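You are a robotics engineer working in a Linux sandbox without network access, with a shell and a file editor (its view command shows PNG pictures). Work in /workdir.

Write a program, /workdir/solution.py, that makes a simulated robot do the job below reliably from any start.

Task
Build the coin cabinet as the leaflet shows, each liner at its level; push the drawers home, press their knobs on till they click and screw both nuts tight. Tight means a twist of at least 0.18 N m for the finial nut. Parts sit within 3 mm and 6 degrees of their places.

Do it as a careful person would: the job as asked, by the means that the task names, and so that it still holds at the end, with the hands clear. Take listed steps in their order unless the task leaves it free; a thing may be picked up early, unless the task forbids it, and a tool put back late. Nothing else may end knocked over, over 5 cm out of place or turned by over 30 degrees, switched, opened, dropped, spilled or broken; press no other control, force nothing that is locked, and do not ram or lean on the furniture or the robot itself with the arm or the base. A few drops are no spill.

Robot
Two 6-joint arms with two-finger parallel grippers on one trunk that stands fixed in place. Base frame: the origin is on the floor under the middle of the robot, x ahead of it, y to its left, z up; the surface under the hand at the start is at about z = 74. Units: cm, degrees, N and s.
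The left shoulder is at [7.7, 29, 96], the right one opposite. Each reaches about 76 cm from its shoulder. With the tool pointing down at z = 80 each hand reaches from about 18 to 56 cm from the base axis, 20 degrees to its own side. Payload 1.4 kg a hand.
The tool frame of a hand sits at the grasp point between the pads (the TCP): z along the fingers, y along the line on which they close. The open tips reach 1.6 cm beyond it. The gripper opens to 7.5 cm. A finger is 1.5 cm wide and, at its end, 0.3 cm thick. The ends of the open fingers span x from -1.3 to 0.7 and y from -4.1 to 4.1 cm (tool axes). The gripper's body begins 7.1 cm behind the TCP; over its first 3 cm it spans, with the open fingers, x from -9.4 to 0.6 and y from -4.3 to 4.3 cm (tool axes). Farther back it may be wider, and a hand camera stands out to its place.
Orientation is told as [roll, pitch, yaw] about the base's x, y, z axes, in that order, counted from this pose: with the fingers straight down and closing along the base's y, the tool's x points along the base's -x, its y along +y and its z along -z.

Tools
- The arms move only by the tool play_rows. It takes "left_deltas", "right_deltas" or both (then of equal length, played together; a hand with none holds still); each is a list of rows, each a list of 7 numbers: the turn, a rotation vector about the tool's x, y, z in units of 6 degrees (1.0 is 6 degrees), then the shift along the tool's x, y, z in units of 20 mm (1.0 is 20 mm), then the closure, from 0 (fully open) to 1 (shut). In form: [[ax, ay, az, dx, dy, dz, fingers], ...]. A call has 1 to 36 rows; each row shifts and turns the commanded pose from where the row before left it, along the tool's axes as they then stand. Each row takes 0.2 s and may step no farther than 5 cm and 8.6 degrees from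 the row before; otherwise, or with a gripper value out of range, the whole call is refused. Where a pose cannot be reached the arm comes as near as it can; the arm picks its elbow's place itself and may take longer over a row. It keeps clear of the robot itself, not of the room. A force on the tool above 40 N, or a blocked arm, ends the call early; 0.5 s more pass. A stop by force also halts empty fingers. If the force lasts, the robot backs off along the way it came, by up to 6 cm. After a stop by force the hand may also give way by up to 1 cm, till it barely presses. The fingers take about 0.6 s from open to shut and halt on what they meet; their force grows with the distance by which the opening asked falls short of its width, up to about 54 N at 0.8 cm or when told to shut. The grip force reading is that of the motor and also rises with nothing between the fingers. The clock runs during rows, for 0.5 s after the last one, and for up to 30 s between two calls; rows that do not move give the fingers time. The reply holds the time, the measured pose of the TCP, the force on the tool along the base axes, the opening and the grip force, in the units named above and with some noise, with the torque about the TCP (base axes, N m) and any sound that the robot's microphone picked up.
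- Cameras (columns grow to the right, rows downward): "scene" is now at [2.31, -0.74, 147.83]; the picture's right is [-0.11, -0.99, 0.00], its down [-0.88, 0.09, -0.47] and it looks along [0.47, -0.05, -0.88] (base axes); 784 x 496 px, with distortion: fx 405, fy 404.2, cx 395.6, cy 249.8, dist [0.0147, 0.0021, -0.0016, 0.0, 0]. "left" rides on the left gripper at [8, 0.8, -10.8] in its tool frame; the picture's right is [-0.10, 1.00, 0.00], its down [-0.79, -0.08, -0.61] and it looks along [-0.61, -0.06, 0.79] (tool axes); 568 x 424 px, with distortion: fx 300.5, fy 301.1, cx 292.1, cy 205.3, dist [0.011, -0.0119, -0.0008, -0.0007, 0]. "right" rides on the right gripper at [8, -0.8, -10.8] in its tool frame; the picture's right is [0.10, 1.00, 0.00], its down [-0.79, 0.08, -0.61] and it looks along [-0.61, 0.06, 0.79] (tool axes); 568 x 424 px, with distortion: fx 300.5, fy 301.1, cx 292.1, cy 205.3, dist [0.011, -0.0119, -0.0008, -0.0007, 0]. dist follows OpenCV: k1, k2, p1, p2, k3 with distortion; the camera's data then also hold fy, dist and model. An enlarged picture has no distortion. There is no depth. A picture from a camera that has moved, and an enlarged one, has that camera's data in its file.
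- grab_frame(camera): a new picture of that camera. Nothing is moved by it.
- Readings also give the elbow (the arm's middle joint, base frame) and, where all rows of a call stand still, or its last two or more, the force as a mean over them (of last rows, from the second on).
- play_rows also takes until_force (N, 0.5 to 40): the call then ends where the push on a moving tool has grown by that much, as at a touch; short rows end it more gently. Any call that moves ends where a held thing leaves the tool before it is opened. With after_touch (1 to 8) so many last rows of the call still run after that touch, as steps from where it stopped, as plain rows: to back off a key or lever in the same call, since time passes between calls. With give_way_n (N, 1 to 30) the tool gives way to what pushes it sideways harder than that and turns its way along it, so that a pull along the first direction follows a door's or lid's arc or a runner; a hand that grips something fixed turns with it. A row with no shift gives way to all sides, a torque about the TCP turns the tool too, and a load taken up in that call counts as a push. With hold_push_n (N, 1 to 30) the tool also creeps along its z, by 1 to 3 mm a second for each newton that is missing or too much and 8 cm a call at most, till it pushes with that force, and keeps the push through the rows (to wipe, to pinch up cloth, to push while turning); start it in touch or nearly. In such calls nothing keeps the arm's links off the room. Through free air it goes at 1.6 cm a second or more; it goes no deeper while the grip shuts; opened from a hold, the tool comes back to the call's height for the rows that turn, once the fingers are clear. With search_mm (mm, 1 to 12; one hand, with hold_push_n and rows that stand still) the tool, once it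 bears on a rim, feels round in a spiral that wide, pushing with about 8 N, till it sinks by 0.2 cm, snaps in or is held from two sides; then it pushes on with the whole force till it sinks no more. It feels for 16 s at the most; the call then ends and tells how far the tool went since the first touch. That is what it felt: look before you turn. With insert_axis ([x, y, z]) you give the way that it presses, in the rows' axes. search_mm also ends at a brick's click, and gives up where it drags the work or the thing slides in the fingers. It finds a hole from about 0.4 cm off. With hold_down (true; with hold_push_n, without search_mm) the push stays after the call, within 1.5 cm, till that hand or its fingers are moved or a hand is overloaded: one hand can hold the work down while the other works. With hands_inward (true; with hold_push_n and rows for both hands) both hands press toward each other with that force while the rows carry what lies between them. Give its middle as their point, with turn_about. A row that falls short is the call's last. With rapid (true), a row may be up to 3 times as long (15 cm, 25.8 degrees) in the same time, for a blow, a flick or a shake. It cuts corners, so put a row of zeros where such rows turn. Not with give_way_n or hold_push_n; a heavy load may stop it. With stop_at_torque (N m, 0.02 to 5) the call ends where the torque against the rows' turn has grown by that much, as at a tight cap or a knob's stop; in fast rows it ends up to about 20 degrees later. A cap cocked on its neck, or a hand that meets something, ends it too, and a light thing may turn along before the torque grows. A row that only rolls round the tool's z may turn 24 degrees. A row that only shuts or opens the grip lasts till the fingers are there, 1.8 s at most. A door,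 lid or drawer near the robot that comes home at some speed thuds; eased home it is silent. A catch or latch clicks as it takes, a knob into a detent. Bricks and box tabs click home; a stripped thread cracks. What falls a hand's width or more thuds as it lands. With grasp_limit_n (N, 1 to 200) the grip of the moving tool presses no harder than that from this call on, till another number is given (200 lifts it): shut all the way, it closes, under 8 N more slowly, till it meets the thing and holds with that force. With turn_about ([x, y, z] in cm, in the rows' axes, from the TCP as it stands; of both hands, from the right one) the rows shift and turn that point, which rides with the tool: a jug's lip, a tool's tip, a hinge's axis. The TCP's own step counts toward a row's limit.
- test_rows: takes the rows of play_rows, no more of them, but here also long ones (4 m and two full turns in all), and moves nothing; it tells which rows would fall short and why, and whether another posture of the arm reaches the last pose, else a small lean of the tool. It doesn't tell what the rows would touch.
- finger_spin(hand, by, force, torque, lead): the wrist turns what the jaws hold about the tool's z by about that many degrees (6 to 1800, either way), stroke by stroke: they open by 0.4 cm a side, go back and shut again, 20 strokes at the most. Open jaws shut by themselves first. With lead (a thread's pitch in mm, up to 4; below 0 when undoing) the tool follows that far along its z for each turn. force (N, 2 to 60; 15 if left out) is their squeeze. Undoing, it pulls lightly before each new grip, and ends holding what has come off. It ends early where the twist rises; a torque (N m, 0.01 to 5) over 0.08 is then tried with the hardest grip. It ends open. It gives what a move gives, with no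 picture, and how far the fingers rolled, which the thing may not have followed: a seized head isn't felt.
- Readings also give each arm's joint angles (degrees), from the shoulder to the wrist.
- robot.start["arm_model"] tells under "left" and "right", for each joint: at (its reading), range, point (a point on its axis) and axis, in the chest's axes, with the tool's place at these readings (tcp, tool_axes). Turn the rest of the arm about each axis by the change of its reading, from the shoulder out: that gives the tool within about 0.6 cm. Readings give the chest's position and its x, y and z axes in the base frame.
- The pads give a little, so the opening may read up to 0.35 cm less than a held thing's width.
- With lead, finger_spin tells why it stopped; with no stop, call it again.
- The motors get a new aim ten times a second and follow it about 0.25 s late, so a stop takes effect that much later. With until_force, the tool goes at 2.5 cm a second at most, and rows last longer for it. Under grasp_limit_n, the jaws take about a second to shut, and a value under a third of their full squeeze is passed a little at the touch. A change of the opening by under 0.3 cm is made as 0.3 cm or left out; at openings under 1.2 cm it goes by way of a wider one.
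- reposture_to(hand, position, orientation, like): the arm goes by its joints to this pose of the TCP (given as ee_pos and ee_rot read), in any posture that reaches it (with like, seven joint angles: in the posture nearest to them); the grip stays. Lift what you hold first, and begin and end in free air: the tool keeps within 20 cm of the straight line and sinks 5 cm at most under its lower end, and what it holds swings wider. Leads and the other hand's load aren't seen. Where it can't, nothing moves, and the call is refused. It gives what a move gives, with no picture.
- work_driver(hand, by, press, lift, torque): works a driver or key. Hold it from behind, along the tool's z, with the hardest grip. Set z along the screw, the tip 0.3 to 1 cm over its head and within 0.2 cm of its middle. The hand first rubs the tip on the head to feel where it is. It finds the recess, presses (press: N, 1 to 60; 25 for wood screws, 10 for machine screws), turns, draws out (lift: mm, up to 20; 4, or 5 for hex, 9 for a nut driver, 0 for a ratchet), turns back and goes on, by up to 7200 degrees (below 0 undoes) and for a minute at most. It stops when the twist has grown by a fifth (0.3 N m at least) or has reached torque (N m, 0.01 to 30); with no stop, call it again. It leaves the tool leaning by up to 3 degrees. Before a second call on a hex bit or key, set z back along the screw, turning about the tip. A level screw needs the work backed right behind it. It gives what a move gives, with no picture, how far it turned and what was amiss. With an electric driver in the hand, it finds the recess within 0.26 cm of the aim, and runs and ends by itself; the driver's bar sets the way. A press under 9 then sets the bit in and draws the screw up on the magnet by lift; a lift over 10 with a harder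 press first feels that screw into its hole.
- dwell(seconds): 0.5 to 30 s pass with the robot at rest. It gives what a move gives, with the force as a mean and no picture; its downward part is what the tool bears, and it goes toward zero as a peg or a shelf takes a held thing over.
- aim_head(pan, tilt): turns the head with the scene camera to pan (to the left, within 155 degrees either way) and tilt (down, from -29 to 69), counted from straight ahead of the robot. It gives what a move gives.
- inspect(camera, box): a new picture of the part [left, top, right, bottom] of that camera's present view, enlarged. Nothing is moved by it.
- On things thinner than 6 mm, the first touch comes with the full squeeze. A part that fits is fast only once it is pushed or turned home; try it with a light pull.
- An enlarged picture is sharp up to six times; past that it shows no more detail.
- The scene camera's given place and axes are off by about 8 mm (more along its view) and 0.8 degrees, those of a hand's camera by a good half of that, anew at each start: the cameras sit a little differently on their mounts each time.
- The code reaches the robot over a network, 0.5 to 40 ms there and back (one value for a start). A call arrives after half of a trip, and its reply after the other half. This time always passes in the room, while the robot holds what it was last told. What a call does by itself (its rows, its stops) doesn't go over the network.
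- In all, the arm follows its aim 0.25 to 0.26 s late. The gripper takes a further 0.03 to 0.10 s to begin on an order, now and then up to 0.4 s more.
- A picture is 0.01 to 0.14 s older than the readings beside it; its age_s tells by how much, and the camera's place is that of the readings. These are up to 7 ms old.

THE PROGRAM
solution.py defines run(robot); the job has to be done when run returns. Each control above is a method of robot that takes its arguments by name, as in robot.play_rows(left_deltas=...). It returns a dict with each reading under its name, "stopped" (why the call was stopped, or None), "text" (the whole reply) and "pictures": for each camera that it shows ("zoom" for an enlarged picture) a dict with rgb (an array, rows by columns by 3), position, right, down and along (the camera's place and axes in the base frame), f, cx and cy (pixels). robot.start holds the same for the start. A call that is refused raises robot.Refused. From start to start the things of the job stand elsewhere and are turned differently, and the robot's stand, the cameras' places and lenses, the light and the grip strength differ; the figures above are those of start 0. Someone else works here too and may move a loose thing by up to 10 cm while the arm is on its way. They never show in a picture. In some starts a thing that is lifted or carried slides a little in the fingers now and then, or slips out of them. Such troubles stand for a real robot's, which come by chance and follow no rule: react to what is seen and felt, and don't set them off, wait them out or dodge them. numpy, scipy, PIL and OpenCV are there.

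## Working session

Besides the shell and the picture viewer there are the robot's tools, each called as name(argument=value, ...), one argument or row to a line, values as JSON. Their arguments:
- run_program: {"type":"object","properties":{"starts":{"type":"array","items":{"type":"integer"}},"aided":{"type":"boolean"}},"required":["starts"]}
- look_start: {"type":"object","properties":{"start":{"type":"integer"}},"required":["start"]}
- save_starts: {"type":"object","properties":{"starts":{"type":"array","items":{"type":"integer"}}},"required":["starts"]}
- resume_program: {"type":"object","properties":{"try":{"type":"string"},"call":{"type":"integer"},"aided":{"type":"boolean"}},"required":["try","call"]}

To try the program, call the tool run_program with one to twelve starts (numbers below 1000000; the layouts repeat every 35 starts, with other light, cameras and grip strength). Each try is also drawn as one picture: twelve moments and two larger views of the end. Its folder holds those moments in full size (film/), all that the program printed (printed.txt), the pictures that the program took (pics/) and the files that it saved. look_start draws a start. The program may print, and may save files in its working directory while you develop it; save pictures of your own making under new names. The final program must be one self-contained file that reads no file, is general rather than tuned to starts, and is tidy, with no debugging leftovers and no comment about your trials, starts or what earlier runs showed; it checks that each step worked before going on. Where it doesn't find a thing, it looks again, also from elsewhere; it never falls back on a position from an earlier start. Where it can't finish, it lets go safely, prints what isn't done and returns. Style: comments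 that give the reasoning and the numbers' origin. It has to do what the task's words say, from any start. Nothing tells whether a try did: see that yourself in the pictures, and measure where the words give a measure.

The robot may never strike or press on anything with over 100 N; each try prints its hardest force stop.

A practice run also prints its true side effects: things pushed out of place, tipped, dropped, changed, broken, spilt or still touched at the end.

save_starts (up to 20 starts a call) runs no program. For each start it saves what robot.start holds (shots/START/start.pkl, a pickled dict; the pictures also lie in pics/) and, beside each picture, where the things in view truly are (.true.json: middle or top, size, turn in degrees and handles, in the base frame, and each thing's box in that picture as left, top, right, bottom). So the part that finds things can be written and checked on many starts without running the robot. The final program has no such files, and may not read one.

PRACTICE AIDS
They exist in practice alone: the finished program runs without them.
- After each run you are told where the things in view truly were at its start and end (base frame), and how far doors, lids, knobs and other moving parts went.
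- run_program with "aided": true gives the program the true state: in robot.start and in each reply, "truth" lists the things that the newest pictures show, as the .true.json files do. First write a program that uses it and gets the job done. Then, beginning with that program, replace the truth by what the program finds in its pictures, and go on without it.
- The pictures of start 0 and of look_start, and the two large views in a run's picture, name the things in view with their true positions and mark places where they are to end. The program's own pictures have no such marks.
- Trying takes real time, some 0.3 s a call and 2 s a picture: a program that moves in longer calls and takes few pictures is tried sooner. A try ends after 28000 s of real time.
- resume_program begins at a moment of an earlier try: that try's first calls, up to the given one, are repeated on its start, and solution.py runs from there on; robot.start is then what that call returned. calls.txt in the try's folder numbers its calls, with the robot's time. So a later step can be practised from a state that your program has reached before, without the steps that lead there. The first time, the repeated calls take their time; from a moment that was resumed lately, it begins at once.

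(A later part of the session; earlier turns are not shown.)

View /workdir/v/m0.png

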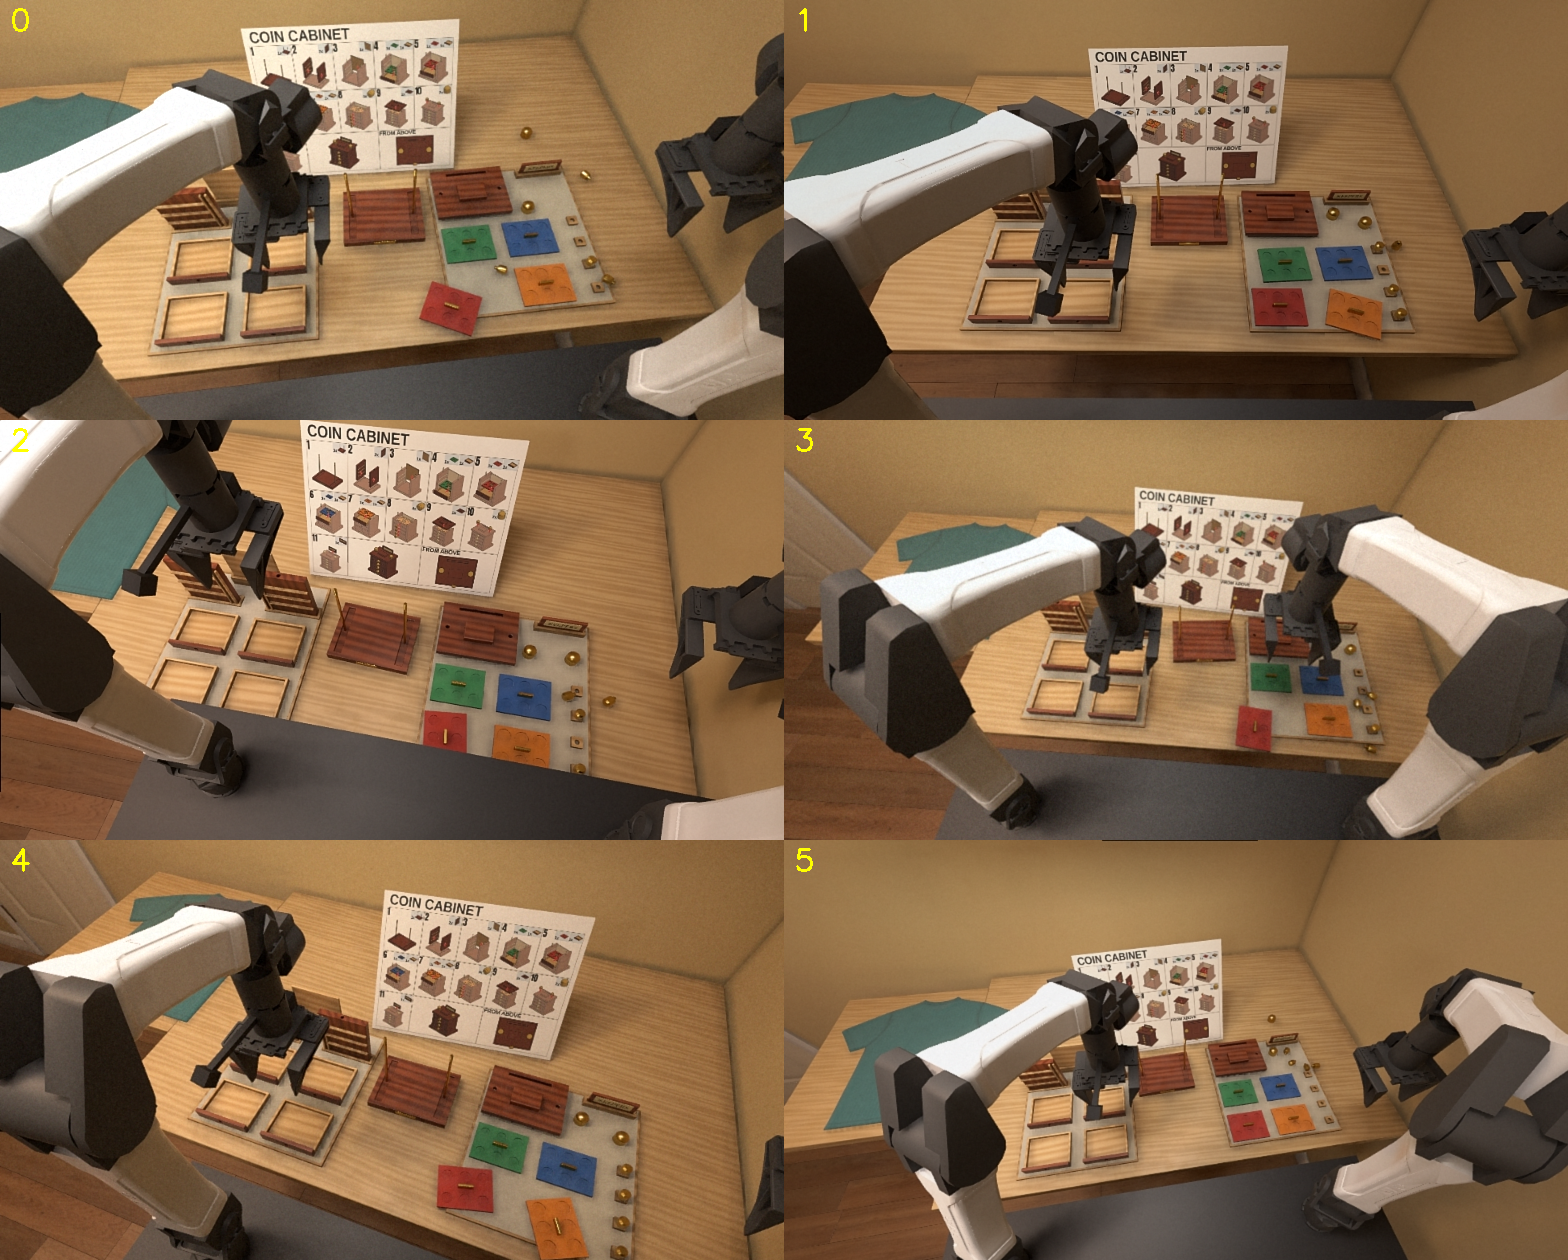

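View /workdir/v/m6.png

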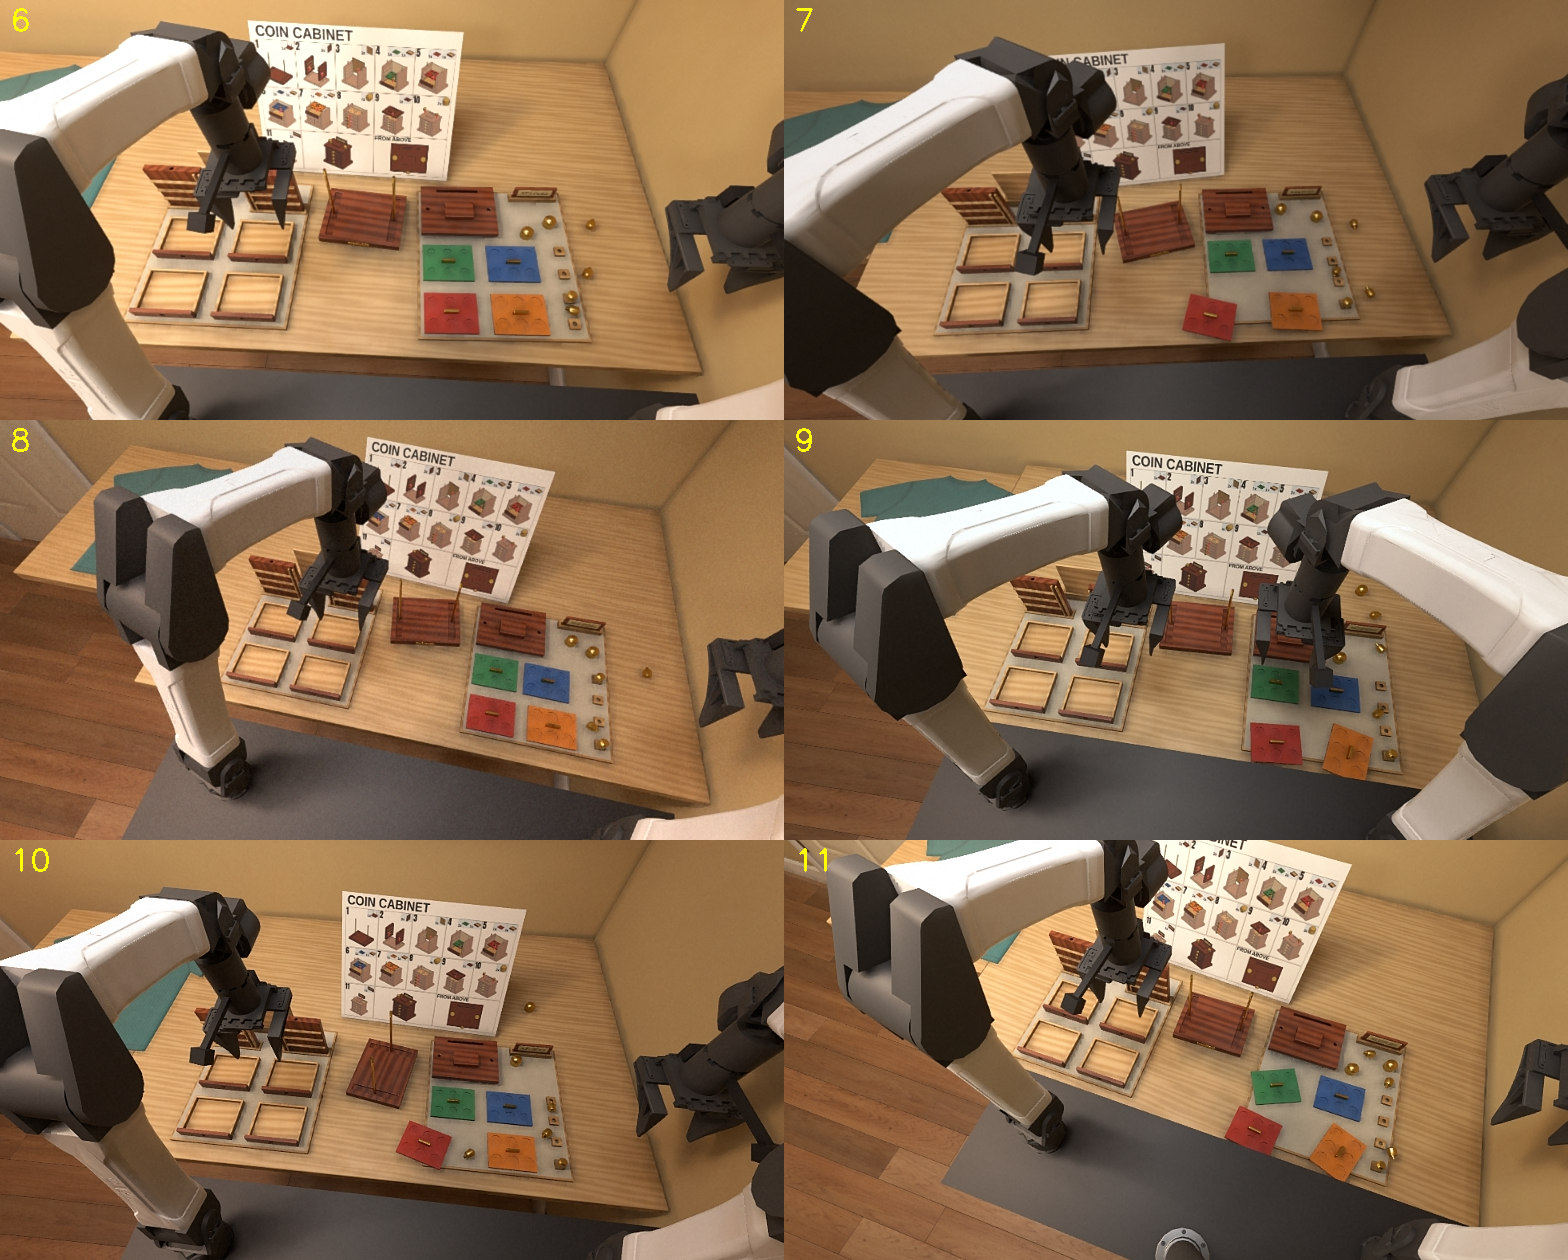

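View /workdir/v/m12.png

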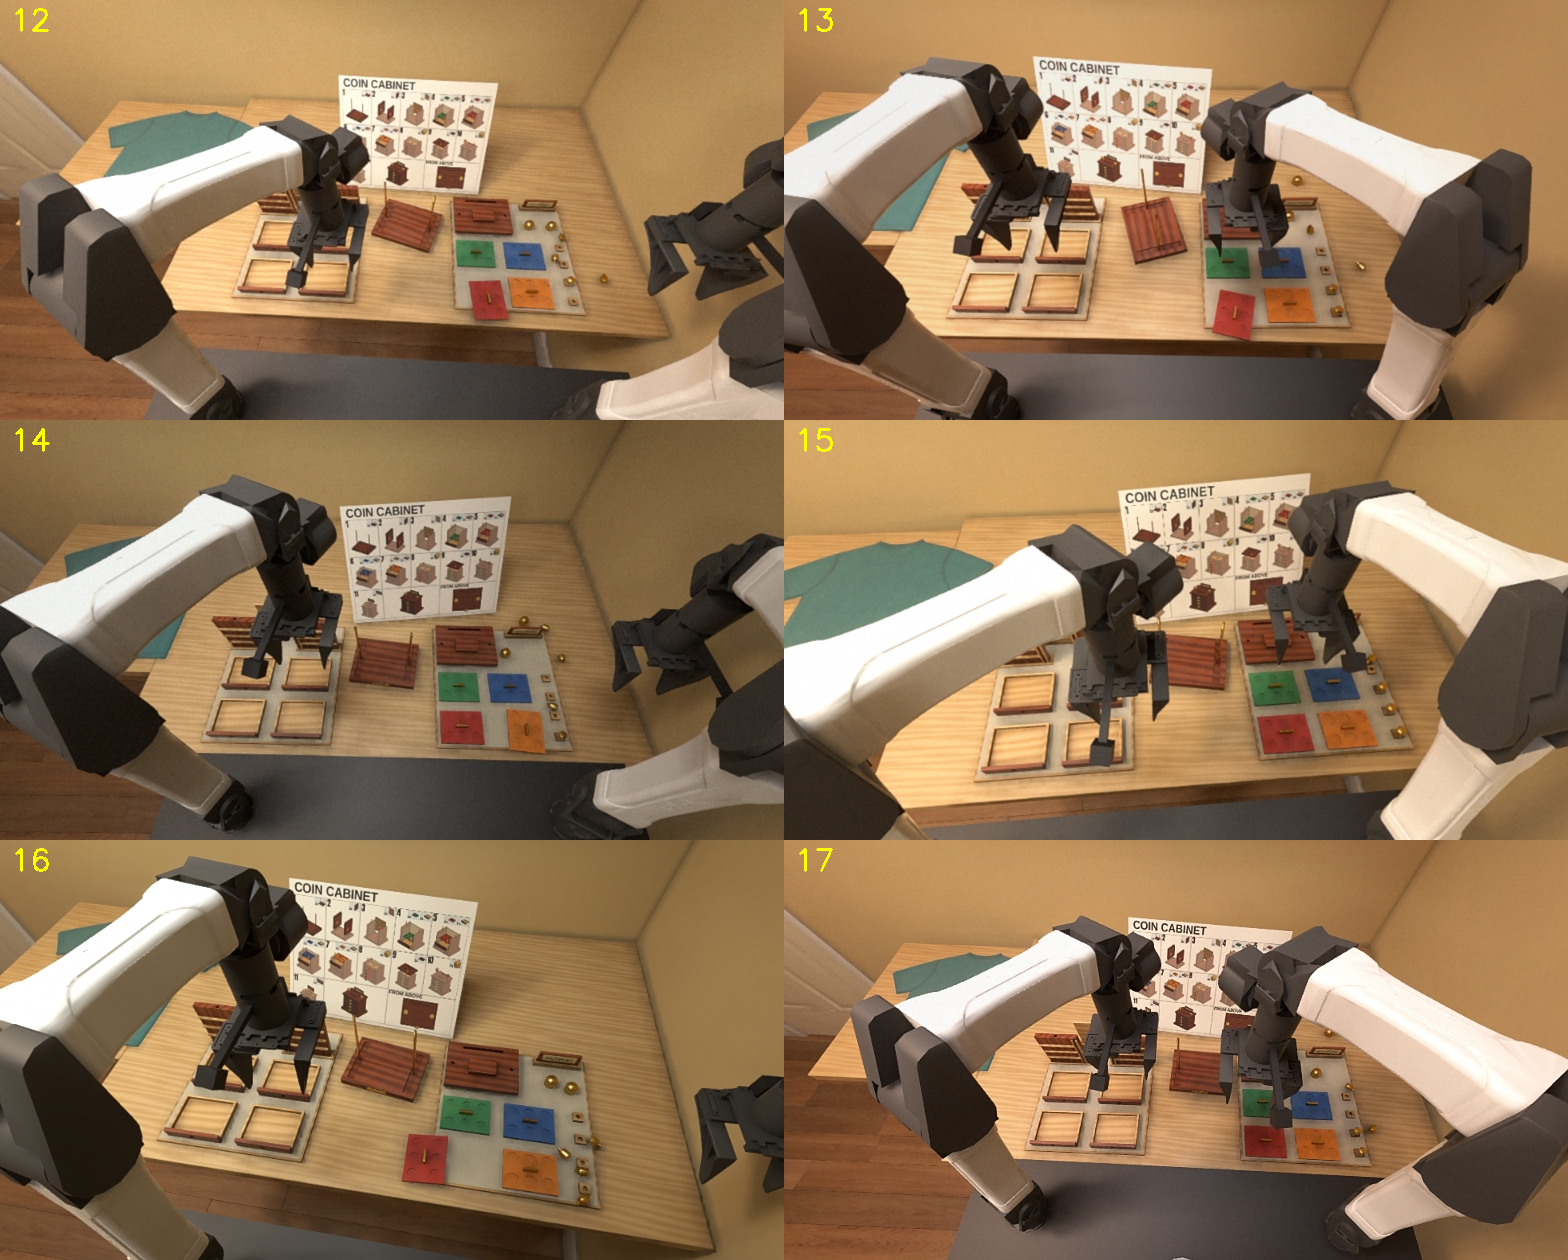

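View /workdir/v/m24.png

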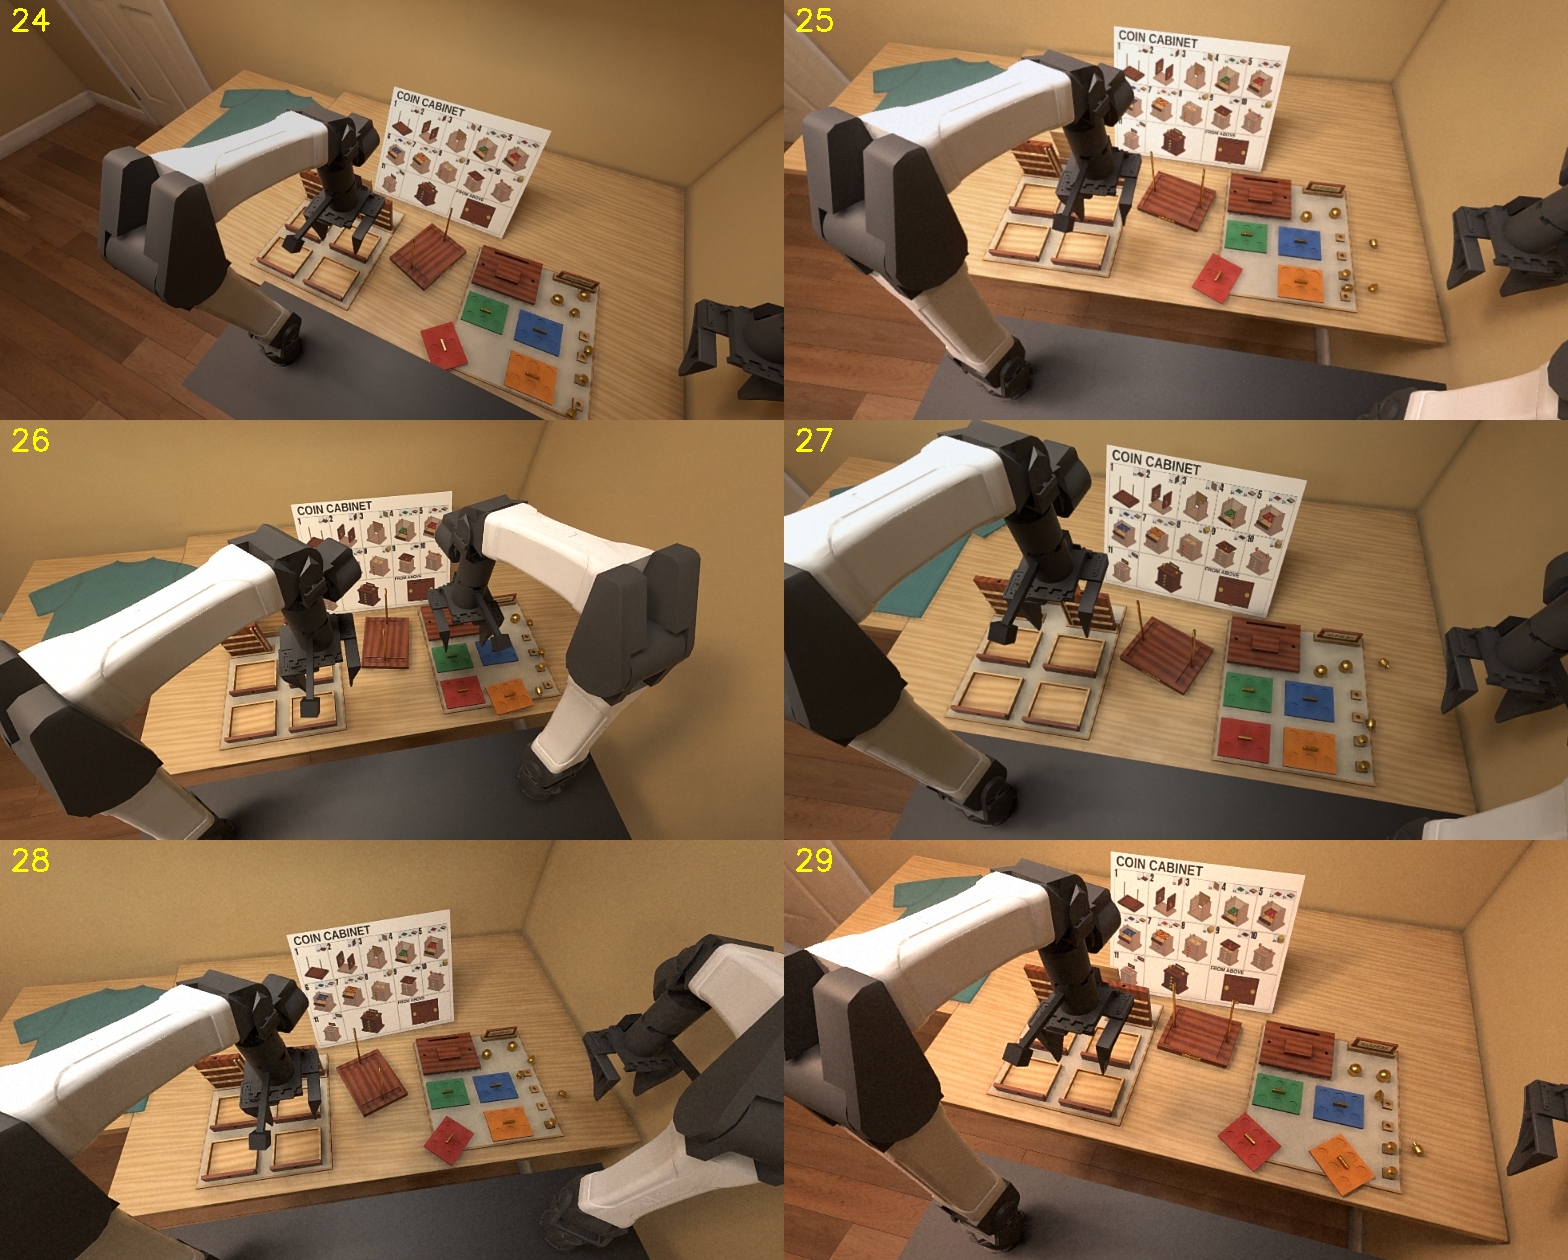

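```bash
cd /workdir; cat > solution.py <<'E'
import numpy as np, cv2, pickle, os, time
from scipy.spatial.transform import Rotation as Ro
R0=np.diag([-1.,1,-1])
def Rof(rpy): return Ro.from_euler('xyz',rpy,degrees=True).as_matrix()@R0
def run(robot):
    s=robot.start
    print(os.getcwd(), os.listdir('.'))
    print([a for a in dir(robot) if not a.startswith('_')])
    # left arm: go to the left
    r=robot.play_rows(left_deltas=[[0,0,0,0.3,1.5,-0.3,0]]*12)
    print(r['text']); print(r.keys(), r['pictures'].keys())
    r=robot.aim_head(pan=0,tilt=50)
    print(r['text']); print(r['pictures'].keys())
    r=robot.grab_frame(camera='scene')
    print(r['text'])
    for t in r['truth']: print(t)
    p=r['pictures']['scene']
    def pr(X):
        d=np.array(X)-p['position']; z=d@p['along']
        return np.array([p['cx']+p['f']*(d@p['right'])/z,p['cy']+p['f']*(d@p['down'])/z])
    def z(box):
        r=robot.inspect(camera='scene',box=[int(b) for b in box]); print(r['text'], r['pictures']['zoom']['rgb'].shape,{k:v for k,v in r['pictures']['zoom'].items() if k!='rgb'})
    c=pr([70,-5,88]); print(c)
    z([c[0]-130,c[1]-90,c[0]+130,c[1]+90])
    for dx in (-75,0,75):
        for dy in (-45,0,45):
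            z([c[0]+dx-48,c[1]+dy-32,c[0]+dx+48,c[1]+dy+32])
    for X in ([51,-2.7,80],[54,-22,76],[55,27,80],[44,19.5,76],[55,-39,76],[37,-42,76],[42,-19.7,76]):
        c=pr(X); z([c[0]-63,c[1]-42,c[0]+63,c[1]+42])
E
```

```text
(no output)
```

run_program(
  starts=[0],
  aided=true,
)

```text
start 0: the program ran to its end; ended at 5 s after 20 calls; force stops 0; side effects: none; picture: runs/004_start0/film.png
truly, at the start (base frame, cm): cabinet plinth middle [51.1, -2.7, 82.0], turned -92.0 degrees; cabinet side middle [52.9, 35.8, 80.8], turned 179.0 degrees; cabinet side middle [52.6, 17.8, 80.8], turned 179.0 degrees; cabinet back middle [58.2, 26.8, 80.5], turned -91.0 degrees; coin drawer middle [31.9, 34.6, 75.9], turned -91.0 degrees; dime liner middle [42.1, -19.7, 75.7], turned -90.0 degrees; coin drawer middle [31.7, 19.6, 75.9], turned -91.0 degrees; cent liner middle [28.6, -13.6, 75.7], turned -116.0 degrees; coin drawer middle [44.3, 34.5, 75.9], turned -91.0 degrees; nickel liner middle [42.1, -32.7, 75.7], turned -90.0 degrees; coin drawer middle [44.1, 19.5, 75.9], turned -91.0 degrees; quarter liner middle [31.3, -32.7, 75.7], turned -90.0 degrees; cabinet top middle [54.3, -22.3, 76.8], turned -90.0 degrees; name board middle [58.7, -39.0, 76.8], turned -90.0 degrees; drawer knob middle [30.6, -45.1, 75.7], turned -134.0 degrees; drawer knob middle [34.7, -42.7, 76.1], turned -90.0 degrees
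truly, at the end (base frame, cm): cabinet plinth middle [51.1, -2.7, 82.0], turned -92.0 degrees; cabinet side middle [52.9, 35.8, 80.8], turned 179.0 degrees; cabinet side middle [52.6, 17.8, 80.8], turned 179.0 degrees; cabinet back middle [58.2, 26.8, 80.5], turned -91.0 degrees; coin drawer middle [31.9, 34.6, 75.9], turned -91.0 degrees; dime liner middle [42.1, -19.7, 75.7], turned -90.0 degrees; coin drawer middle [31.7, 19.6, 75.9], turned -91.0 degrees; cent liner middle [28.6, -13.6, 75.7], turned -116.0 degrees; coin drawer middle [44.3, 34.5, 75.9], turned -91.0 degrees; nickel liner middle [42.1, -32.7, 75.7], turned -90.0 degrees; coin drawer middle [44.1, 19.5, 75.9], turned -91.0 degrees; quarter liner middle [31.3, -32.7, 75.7], turned -90.0 degrees; cabinet top middle [54.3, -22.3, 76.8], turned -90.0 degrees; name board middle [58.7, -39.0, 76.8], turned -90.0 degrees; drawer knob middle [30.6, -45.1, 75.7], turned -134.0 degrees; drawer knob middle [34.7, -42.7, 76.1], turned -90.0 degrees
 -360.3, 'cy': 655.2, 'age_s': 0.046}
7.82 times; it has an f, cx and cy of its own (501, 784, 3) {'position': array([ 3.760e+00, -1.000e-02,  1.494e+02]), 'right': array([-0.0014, -1.    ,  0.    ]), 'down': array([-0.7671,  0.0011, -0.6415]), 'along': array([ 0.6415, -0.0009, -0.7671]), 'f': 3166.0, 'cx': -360.6, 'cy': 303.7, 'age_s': 0.032}
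5.95 times; it has an f, cx and cy of its own (501, 784, 3) {'position': array([ 3.760e+00, -1.000e-02,  1.494e+02]), 'right': array([-0.0014, -1.    ,  0.    ]), 'down': array([-0.7671,  0.0011, -0.6415]), 'along': array([ 0.6415, -0.0009, -0.7671]), 'f': 2410.1, 'cx': 318.2, 'cy': 16.7, 'age_s': 0.042}
5.96 times; it has an f, cx and cy of its own (501, 784, 3) {'position': array([ 3.760e+00, -1.000e-02,  1.494e+02]), 'right': array([-0.0014, -1.    ,  0.    ]), 'down': array([-0.7671,  0.0011, -0.6415]), 'along': array([ 0.6415, -0.0009, -0.7671]), 'f': 2412.4, 'cx': -199.0, 'cy': 22.4, 'age_s': 0.015}
5.96 times; it has an f, cx and cy of its own (501, 784, 3) {'position': array([ 3.760e+00, -1.000e-02,  1.494e+02]), 'right': array([-0.0014, -1.    ,  0.    ]), 'down': array([-0.7671,  0.0011, -0.6415]), 'along': array([ 0.6415, -0.0009, -0.7671]), 'f': 2412.4, 'cx': 1150.3, 'cy': 105.8, 'age_s': 0.045}
5.95 times; it has an f, cx and cy of its own (501, 784, 3) {'position': array([ 3.760e+00, -1.000e-02,  1.494e+02]), 'right': array([-0.0014, -1.    ,  0.    ]), 'down': array([-0.7671,  0.0011, -0.6415]), 'along': array([ 0.6415, -0.0009, -0.7671]), 'f': 2410.1, 'cx': 965.4, 'cy': -221.7, 'age_s': 0.042}
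5.96 times; it has an f, cx and cy of its own (501, 784, 3) {'position': array([ 3.760e+00, -1.000e-02,  1.494e+02]), 'right': array([-0.0014, -1.    ,  0.    ]), 'down': array([-0.7671,  0.0011, -0.6415]), 'along': array([ 0.6415, -0.0009, -0.7671]), 'f': 2414.7, 'cx': -655.7, 'cy': 45.9, 'age_s': 0.038}
5.96 times; it has an f, cx and cy of its own (501, 784, 3) {'position': array([ 3.760e+00, -1.000e-02,  1.494e+02]), 'right': array([-0.0014, -1.    ,  0.    ]), 'down': array([-0.7671,  0.0011, -0.6415]), 'along': array([ 0.6415, -0.0009, -0.7671]), 'f': 2414.7, 'cx': -902.5, 'cy': -418.4, 'age_s': 0.035}
5.96 times; it has an f, cx and cy of its own (501, 784, 3) {'position': array([ 3.760e+00, -1.000e-02,  1.494e+02]), 'right': array([-0.0014, -1.    ,  0.    ]), 'down': array([-0.7671,  0.0011, -0.6415]), 'along': array([ 0.6415, -0.0009, -0.7671]), 'f': 2412.4, 'cx': -186.9, 'cy': -275.6, 'age_s': 0.032}
```

```bash
cd /workdir; ls -R runs/004_start0 | head -80; head -c 7000 runs/004_start0/printed.txt; cat runs/004_start0/calls.txt
```

```text
runs/004_start0:
calls.txt
film
film.png
pics
printed.txt
solution.py

runs/004_start0/film:
00_0s.png
01_0s.png
02_0s.png
03_4s.png
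04_4s.png
05_4s.png
06_4s.png
07_4s.png
08_4s.png
09_5s.png
10_5s.png
11_5s.png

runs/004_start0/pics:
000_left.json
000_left.png
000_right.json
000_right.png
000_scene.json
000_scene.png
003_scene.json
003_scene.png
004_zoom.json
004_zoom.png
005_zoom.json
005_zoom.png
006_zoom.json
006_zoom.png
007_zoom.json
007_zoom.png
008_zoom.json
008_zoom.png
009_zoom.json
009_zoom.png
010_zoom.json
010_zoom.png
011_zoom.json
011_zoom.png
012_zoom.json
012_zoom.png
013_zoom.json
013_zoom.png
014_zoom.json
014_zoom.png
015_zoom.json
015_zoom.png
016_zoom.json
016_zoom.png
017_zoom.json
017_zoom.png
018_zoom.json
018_zoom.png
019_zoom.json
019_zoom.png
020_zoom.json
020_zoom.png
/workdir/runs/004_start0 ['.link', 'solution.py', 'printed.txt', 'pics']
['Refused', 'start']
t: 3.0
left_ee_pos: [24.11, 48.1, 103.22]
left_ee_rot: [0.1, 0.2, 0.1]
left_wrist_force: [-1.5, -2.0, -1.2]
left_torque: [0.02, 0.05, 0.02]
left_opening: 7.5
left_grasp_force: 0.0
left_joint angles: [-38.7, 4.7, 0.0, 87.7, 87.7, 90.2, -38.6]
left_elbow: [9.3, 32.62, 122.3]
right_ee_pos: [27.2, -45.13, 101.06]
right_ee_rot: [-0.5, 0.0, -0.2]
right_wrist_force: [0.2, 0.2, -0.4]
right_torque: [-0.03, -0.01, -0.01]
right_opening: 7.5
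right_grasp_force: 0.1
right_joint angles: [-30.4, 5.6, 0.0, 91.7, 82.4, 90.5, -30.1]
right_elbow: [9.99, -32.29, 122.29]
left joints allow a turn about the tool's z of: [80.0, -170.0]
chest position: [0.01, -0.01, 95.99]
chest axes: [[1.0, 0.0, 0.0], [0.0, 1.0, 0.0], [0.0, 0.0, 1.0]]
head pan, tilt: [-6.1, 61.8]
dict_keys(['stopped', 'text', 't', 'left_ee_pos', 'left_ee_rot', 'left_wrist_force', 'left_torque', 'left_opening', 'left_grasp_force', 'left_joint angles', 'left_elbow', 'right_ee_pos', 'right_ee_rot', 'right_wrist_force', 'right_torque', 'right_opening', 'right_grasp_force', 'right_joint angles', 'right_elbow', "left joints allow a turn about the tool's z of", 'chest position', 'chest axes', 'head pan, tilt', 'truth', 'pictures']) dict_keys([])
t: 4.1
left_ee_pos: [24.11, 48.12, 103.22]
left_ee_rot: [0.1, 0.2, 0.1]
left_wrist_force: [-1.6, -0.9, -1.5]
left_torque: [0.05, 0.03, 0.04]
left_opening: 7.5
left_grasp_force: 0.0
left_joint angles: [-38.7, 4.7, 0.0, 87.7, 87.6, 90.2, -38.7]
left_elbow: [9.3, 32.62, 122.3]
right_ee_pos: [27.2, -45.13, 101.06]
right_ee_rot: [-0.5, 0.0, -0.2]
right_wrist_force: [-0.8, 0.0, -0.4]
right_torque: [0.02, -0.02, -0.01]
right_opening: 7.5
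right_grasp_force: 0.1
right_joint angles: [-30.4, 5.6, 0.0, 91.7, 82.4, 90.5, -30.1]
right_elbow: [9.99, -32.29, 122.29]
chest position: [0.01, -0.01, 95.99]
chest axes: [[1.0, 0.0, 0.0], [0.0, 1.0, 0.0], [0.0, 0.0, 1.0]]
head pan, tilt: [-0.1, 50.1]
dict_keys([])
taken
{'name': 'cabinet plinth', 'centre': [51.1, -2.7, 82.0], 'size': [17.0, 13.2, 15.9], 'yaw': -92.0, 'tilt': 0, 'foot_top_z': [74.0, 89.9]}
{'name': 'cabinet side', 'centre': [52.9, 35.8, 80.8], 'size': [1.9, 11.0, 12.0], 'yaw': 179.0, 'tilt': 0, 'foot_top_z': [74.8, 86.8]}
{'name': 'cabinet side', 'centre': [52.6, 17.8, 80.8], 'size': [1.9, 11.0, 12.0], 'yaw': 179.0, 'tilt': 180, 'foot_top_z': [74.8, 86.8]}
{'name': 'cabinet back', 'centre': [58.2, 26.8, 80.5], 'size': [11.5, 0.5, 11.5], 'yaw': -91.0, 'tilt': 0, 'foot_top_z': [74.8, 86.3]}
{'name': 'coin drawer', 'centre': [31.9, 34.6, 75.9], 'size': [11.5, 2.3, 9.6], 'yaw': -91.0, 'tilt': 90, 'foot_top_z': [74.8, 77.1]}
{'name': 'dime liner', 'centre': [42.1, -19.7, 75.7], 'size': [10.2, 8.1, 1.8], 'yaw': -90.0, 'tilt': 0, 'foot_top_z': [74.8, 76.6]}
{'name': 'coin drawer', 'centre': [31.7, 19.6, 75.9], 'size': [11.5, 2.3, 9.6], 'yaw': -91.0, 'tilt': 90, 'foot_top_z': [74.8, 77.1]}
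{'name': 'cent liner', 'centre': [28.6, -13.6, 75.7], 'size': [10.2, 8.1, 1.8], 'yaw': -116.0, 'tilt': 0, 'foot_top_z': [74.8, 76.6]}
{'name': 'coin drawer', 'centre': [44.3, 34.5, 75.9], 'size': [11.5, 2.3, 9.6], 'yaw': -91.0, 'tilt': 90, 'foot_top_z': [74.8, 77.1]}
{'name': 'nickel liner', 'centre': [42.1, -32.7, 75.7], 'size': [10.2, 8.1, 1.8], 'yaw': -90.0, 'tilt': 0, 'foot_top_z': [74.8, 76.6]}
{'name': 'coin drawer', 'centre': [44.1, 19.5, 75.9], 'size': [11.5, 2.3, 9.6], 'yaw': -91.0, 'tilt': 90, 'foot_top_z': [74.8, 77.1]}
{'name': 'quarter liner', 'centre': [31.3, -32.7, 75.7], 'size': [10.2, 8.1, 1.8], 'yaw': -90.0, 'tilt': 0, 'foot_top_z': [74.8, 76.6]}
{'name': 'cabinet top', 'centre': [54.3, -22.3, 76.8], 'size': [16.0, 12.2, 2.4], 'yaw': -90.0, 'tilt': 0, 'foot_top_z': [75.6, 78.0]}
{'name': 'name board', 'centre': [58.7, -39.0, 76.8], 'size': [9.0, 0.6, 4.0], 'yaw': -90.0, 'tilt': 0, 'foot_top_z': [74.8, 78.8]}
{'name': 'drawer knob', 'centre': [30.6, -45.1, 75.7], 'size': [1.8, 1.8, 2.5], 'yaw': -134.0, 'tilt': 90, 'foot_top_z': [74.8, 76.6]}
{'name': 'drawer knob', 'centre': [34.7, -42.7, 76.1], 'size': [1.8, 1.8, 2.5], 'yaw': -90.0, 'tilt': 0, 'foot_top_z': [74.8, 77.3]}
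[417.7368347  198.07547914]
2.79 times; it has an f, cx and cy of its own (501, 784, 3) {'position': array([ 3.760e+00, -1.000e-02,  1.494e+02]), 'right': array([-0.0014, -1.    ,  0.    ]), 'down': array([-0.7671,  0.0011, -0.6415]), 'along': array([ 0.6415, -0.0009, -0.7671]), 'f': 1128.5, 'cx': 332.6, 'cy': 394.5, 'age_s': 0.029}
7.85 times; it has an f, cx and cy of its own (501, 784, 3) {'position': array([ 3.760e+00, -1.000e-02,  1.494e+02]), 'right': array([-0.0014, -1.    ,  0.    ]), 'down': array([-0.7671,  0.0011, -0.6415]), 'along': array([ 0.6415, -0.0009, -0.7671]), 'f': 3178.0, 'cx': 811.7, 'cy': 1009.3, 'age_s': 0.026}
7.83 times; it has an f, cx and cy of its own (501, 784, 3) {'position': array([ 3.760e+00, -1.000e-02,  1.494e+02]), 'right': array([-0.0014, -1.    ,  0.    ]), 'down': array([-0.7671,  0.0011, -0.6415]), 'along': array([ 0.6415, -0.0009, -0.7671]), 'f': 3170.1, 'cx': 811.0, 'cy': 656.0, 'age_s': 0.023}
7.82 times; it has an f, cx and cy of its own (501, 784, 3) {'position': array([ 3.760e+00, -1.000e-02,  1.494e+02]), 'right': array([-0.0014, -1.    ,  0.    ]), 'down': array([-0.7671,  0.0011, -0.6415]), 'along': array([ 0.6415, -0.0009, -0.7671]), 'f': 3166.0, 'cx': 810.7, 'cy': 303.7, 'age_s': 0.019}
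7.86 times; it has an f, cx and cy of its own (501, 784, 3) {'position': array([ 3.760e+00, -1.000e-02,  1.494e+02]), 'right': array([-0.0014, -1.    ,  0.    ]), 'down': array([-0.7671,  0.0011, -0.6415]), 'along': array([ 0.6415, -0.0009, -0.7671]), 'f': 3182.0, 'cx': 224.1, 'cy': 1010.6, 'age_s': 0.016}
7.83 times; it has an f, cx and cy of its own (501, 784, 3) {'position': array([ 3.760e+00, -1.000e-02,  1.494e+02]), 'right': array([-0.0014, -1.    ,  0.    ]), 'down': array([-0.7671,  0.0011, -0.6415]), 'along': array([ 0.6415, -0.0009, -0.7671]), 'f': 3170.1, 'cx': 224.7, 'cy': 656.0, 'age_s': 0.046}
7.82 times; it has an f, cx and cy of its own (501, 784, 3) {'position': array([ 3.760e+00, -1.000e-02,  1.494e+02]), 'right': array([-0.0014, -1.    ,  0.    ]), 'down': array([-0.7671,  0.0011, -0.6415]), 'along': array([ 0.6415, -0.0009, -0.7671]), 'f': 3166.0, 'cx': 224.9, 'cy': 303.7, 'age_s': 0.019}
7.84 times; it has an f, cx and cy of its own (501, 784, 3) {'position': array([ 3.760e+00, -1.000e-02,  1.494e+02]), 'right': array([-0.0014, -1.    ,  0.    ]), 'down': array([-0.7671,  0.0011, -0.6415]), 'along': array([ 0.6415, -0.0009, -0.7671]), 'f': 3174.0, 'cx': -361.6, 'cy': 1008.1, 'age_s': 0.016}
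7.82 times; it has an f, cx and cy of its own (501, 784, 3) {'position': array([ 3.760e+00, -1.000e-02,  1.494e+02]), 'right': array([-0.0014, -1.    ,  0.    ]), 'down': array([-0.7671,  0.0011, -0.6415]), 'along': array([ 0.6415, -0.0009, -0.7671]), 'f': 3166.0, 'cx': -360.3, 'cy': 655.2, 'age_s': 0.046}
7.82 times; it has an f, cx and cy of its own (501 3.0 s play_rows
2 4.1 s aim_head
3 4.2 s grab_frame
4 4.2 s inspect
5 4.2 s inspect
6 4.2 s inspect
7 4.3 s inspect
8 4.3 s inspect
9 4.3 s inspect
10 4.4 s inspect
11 4.4 s inspect
12 4.4 s inspect
13 4.5 s inspect
14 4.5 s inspect
15 4.5 s inspect
16 4.5 s inspect
17 4.6 s inspect
18 4.6 s inspect
19 4.6 s inspect
20 4.7 s inspect
```

View /workdir/runs/004_start0/pics/004_zoom.png

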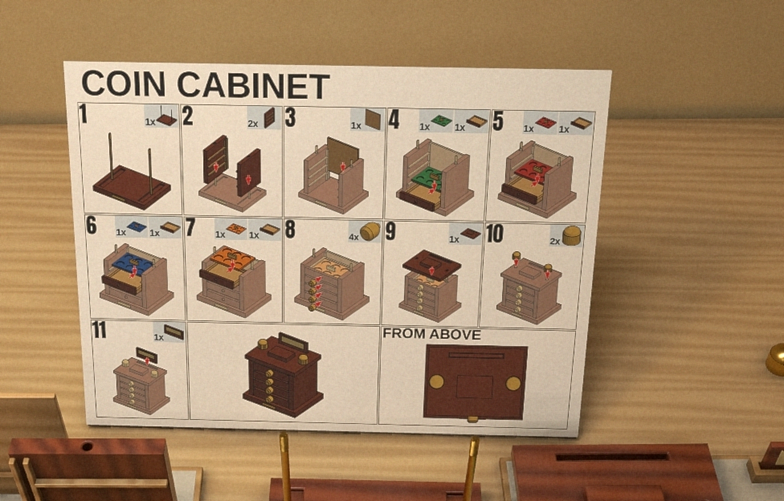

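```bash
cd /workdir; cat > mm.py <<'E'
import sys,cv2,numpy as np
# mm.py out cols scale files...
out,cols,sc=sys.argv[1],int(sys.argv[2]),float(sys.argv[3])
ims=[cv2.imread(f) for f in sys.argv[4:]]
h=max(i.shape[0] for i in ims); w=max(i.shape[1] for i in ims)
T=[]
for f,i in zip(sys.argv[4:],ims):
    c=np.zeros((h,w,3),np.uint8); c[:i.shape[0],:i.shape[1]]=i
    c=cv2.resize(c,None,fx=sc,fy=sc,interpolation=cv2.INTER_AREA if sc<1 else cv2.INTER_CUBIC)
    cv2.putText(c,f.split('/')[-1][:-4],(4,14),0,0.5,(0,255,255),1)
    T.append(c)
while len(T)%cols: T.append(T[0]*0)
cv2.imwrite(out,np.vstack([np.hstack(T[i:i+cols]) for i in range(0,len(T),cols)]))
E
P=runs/004_start0/pics; python3 mm.py v/a.png 2 1 $P/005_zoom.png $P/008_zoom.png $P/006_zoom.png $P/009_zoom.png $P/011_zoom.png $P/012_zoom.png;  python3 mm.py v/b.png 2 1 $P/014_zoom.png $P/015_zoom.png $P/016_zoom.png $P/017_zoom.png $P/018_zoom.png $P/019_zoom.png
```

```text
(no output)
```

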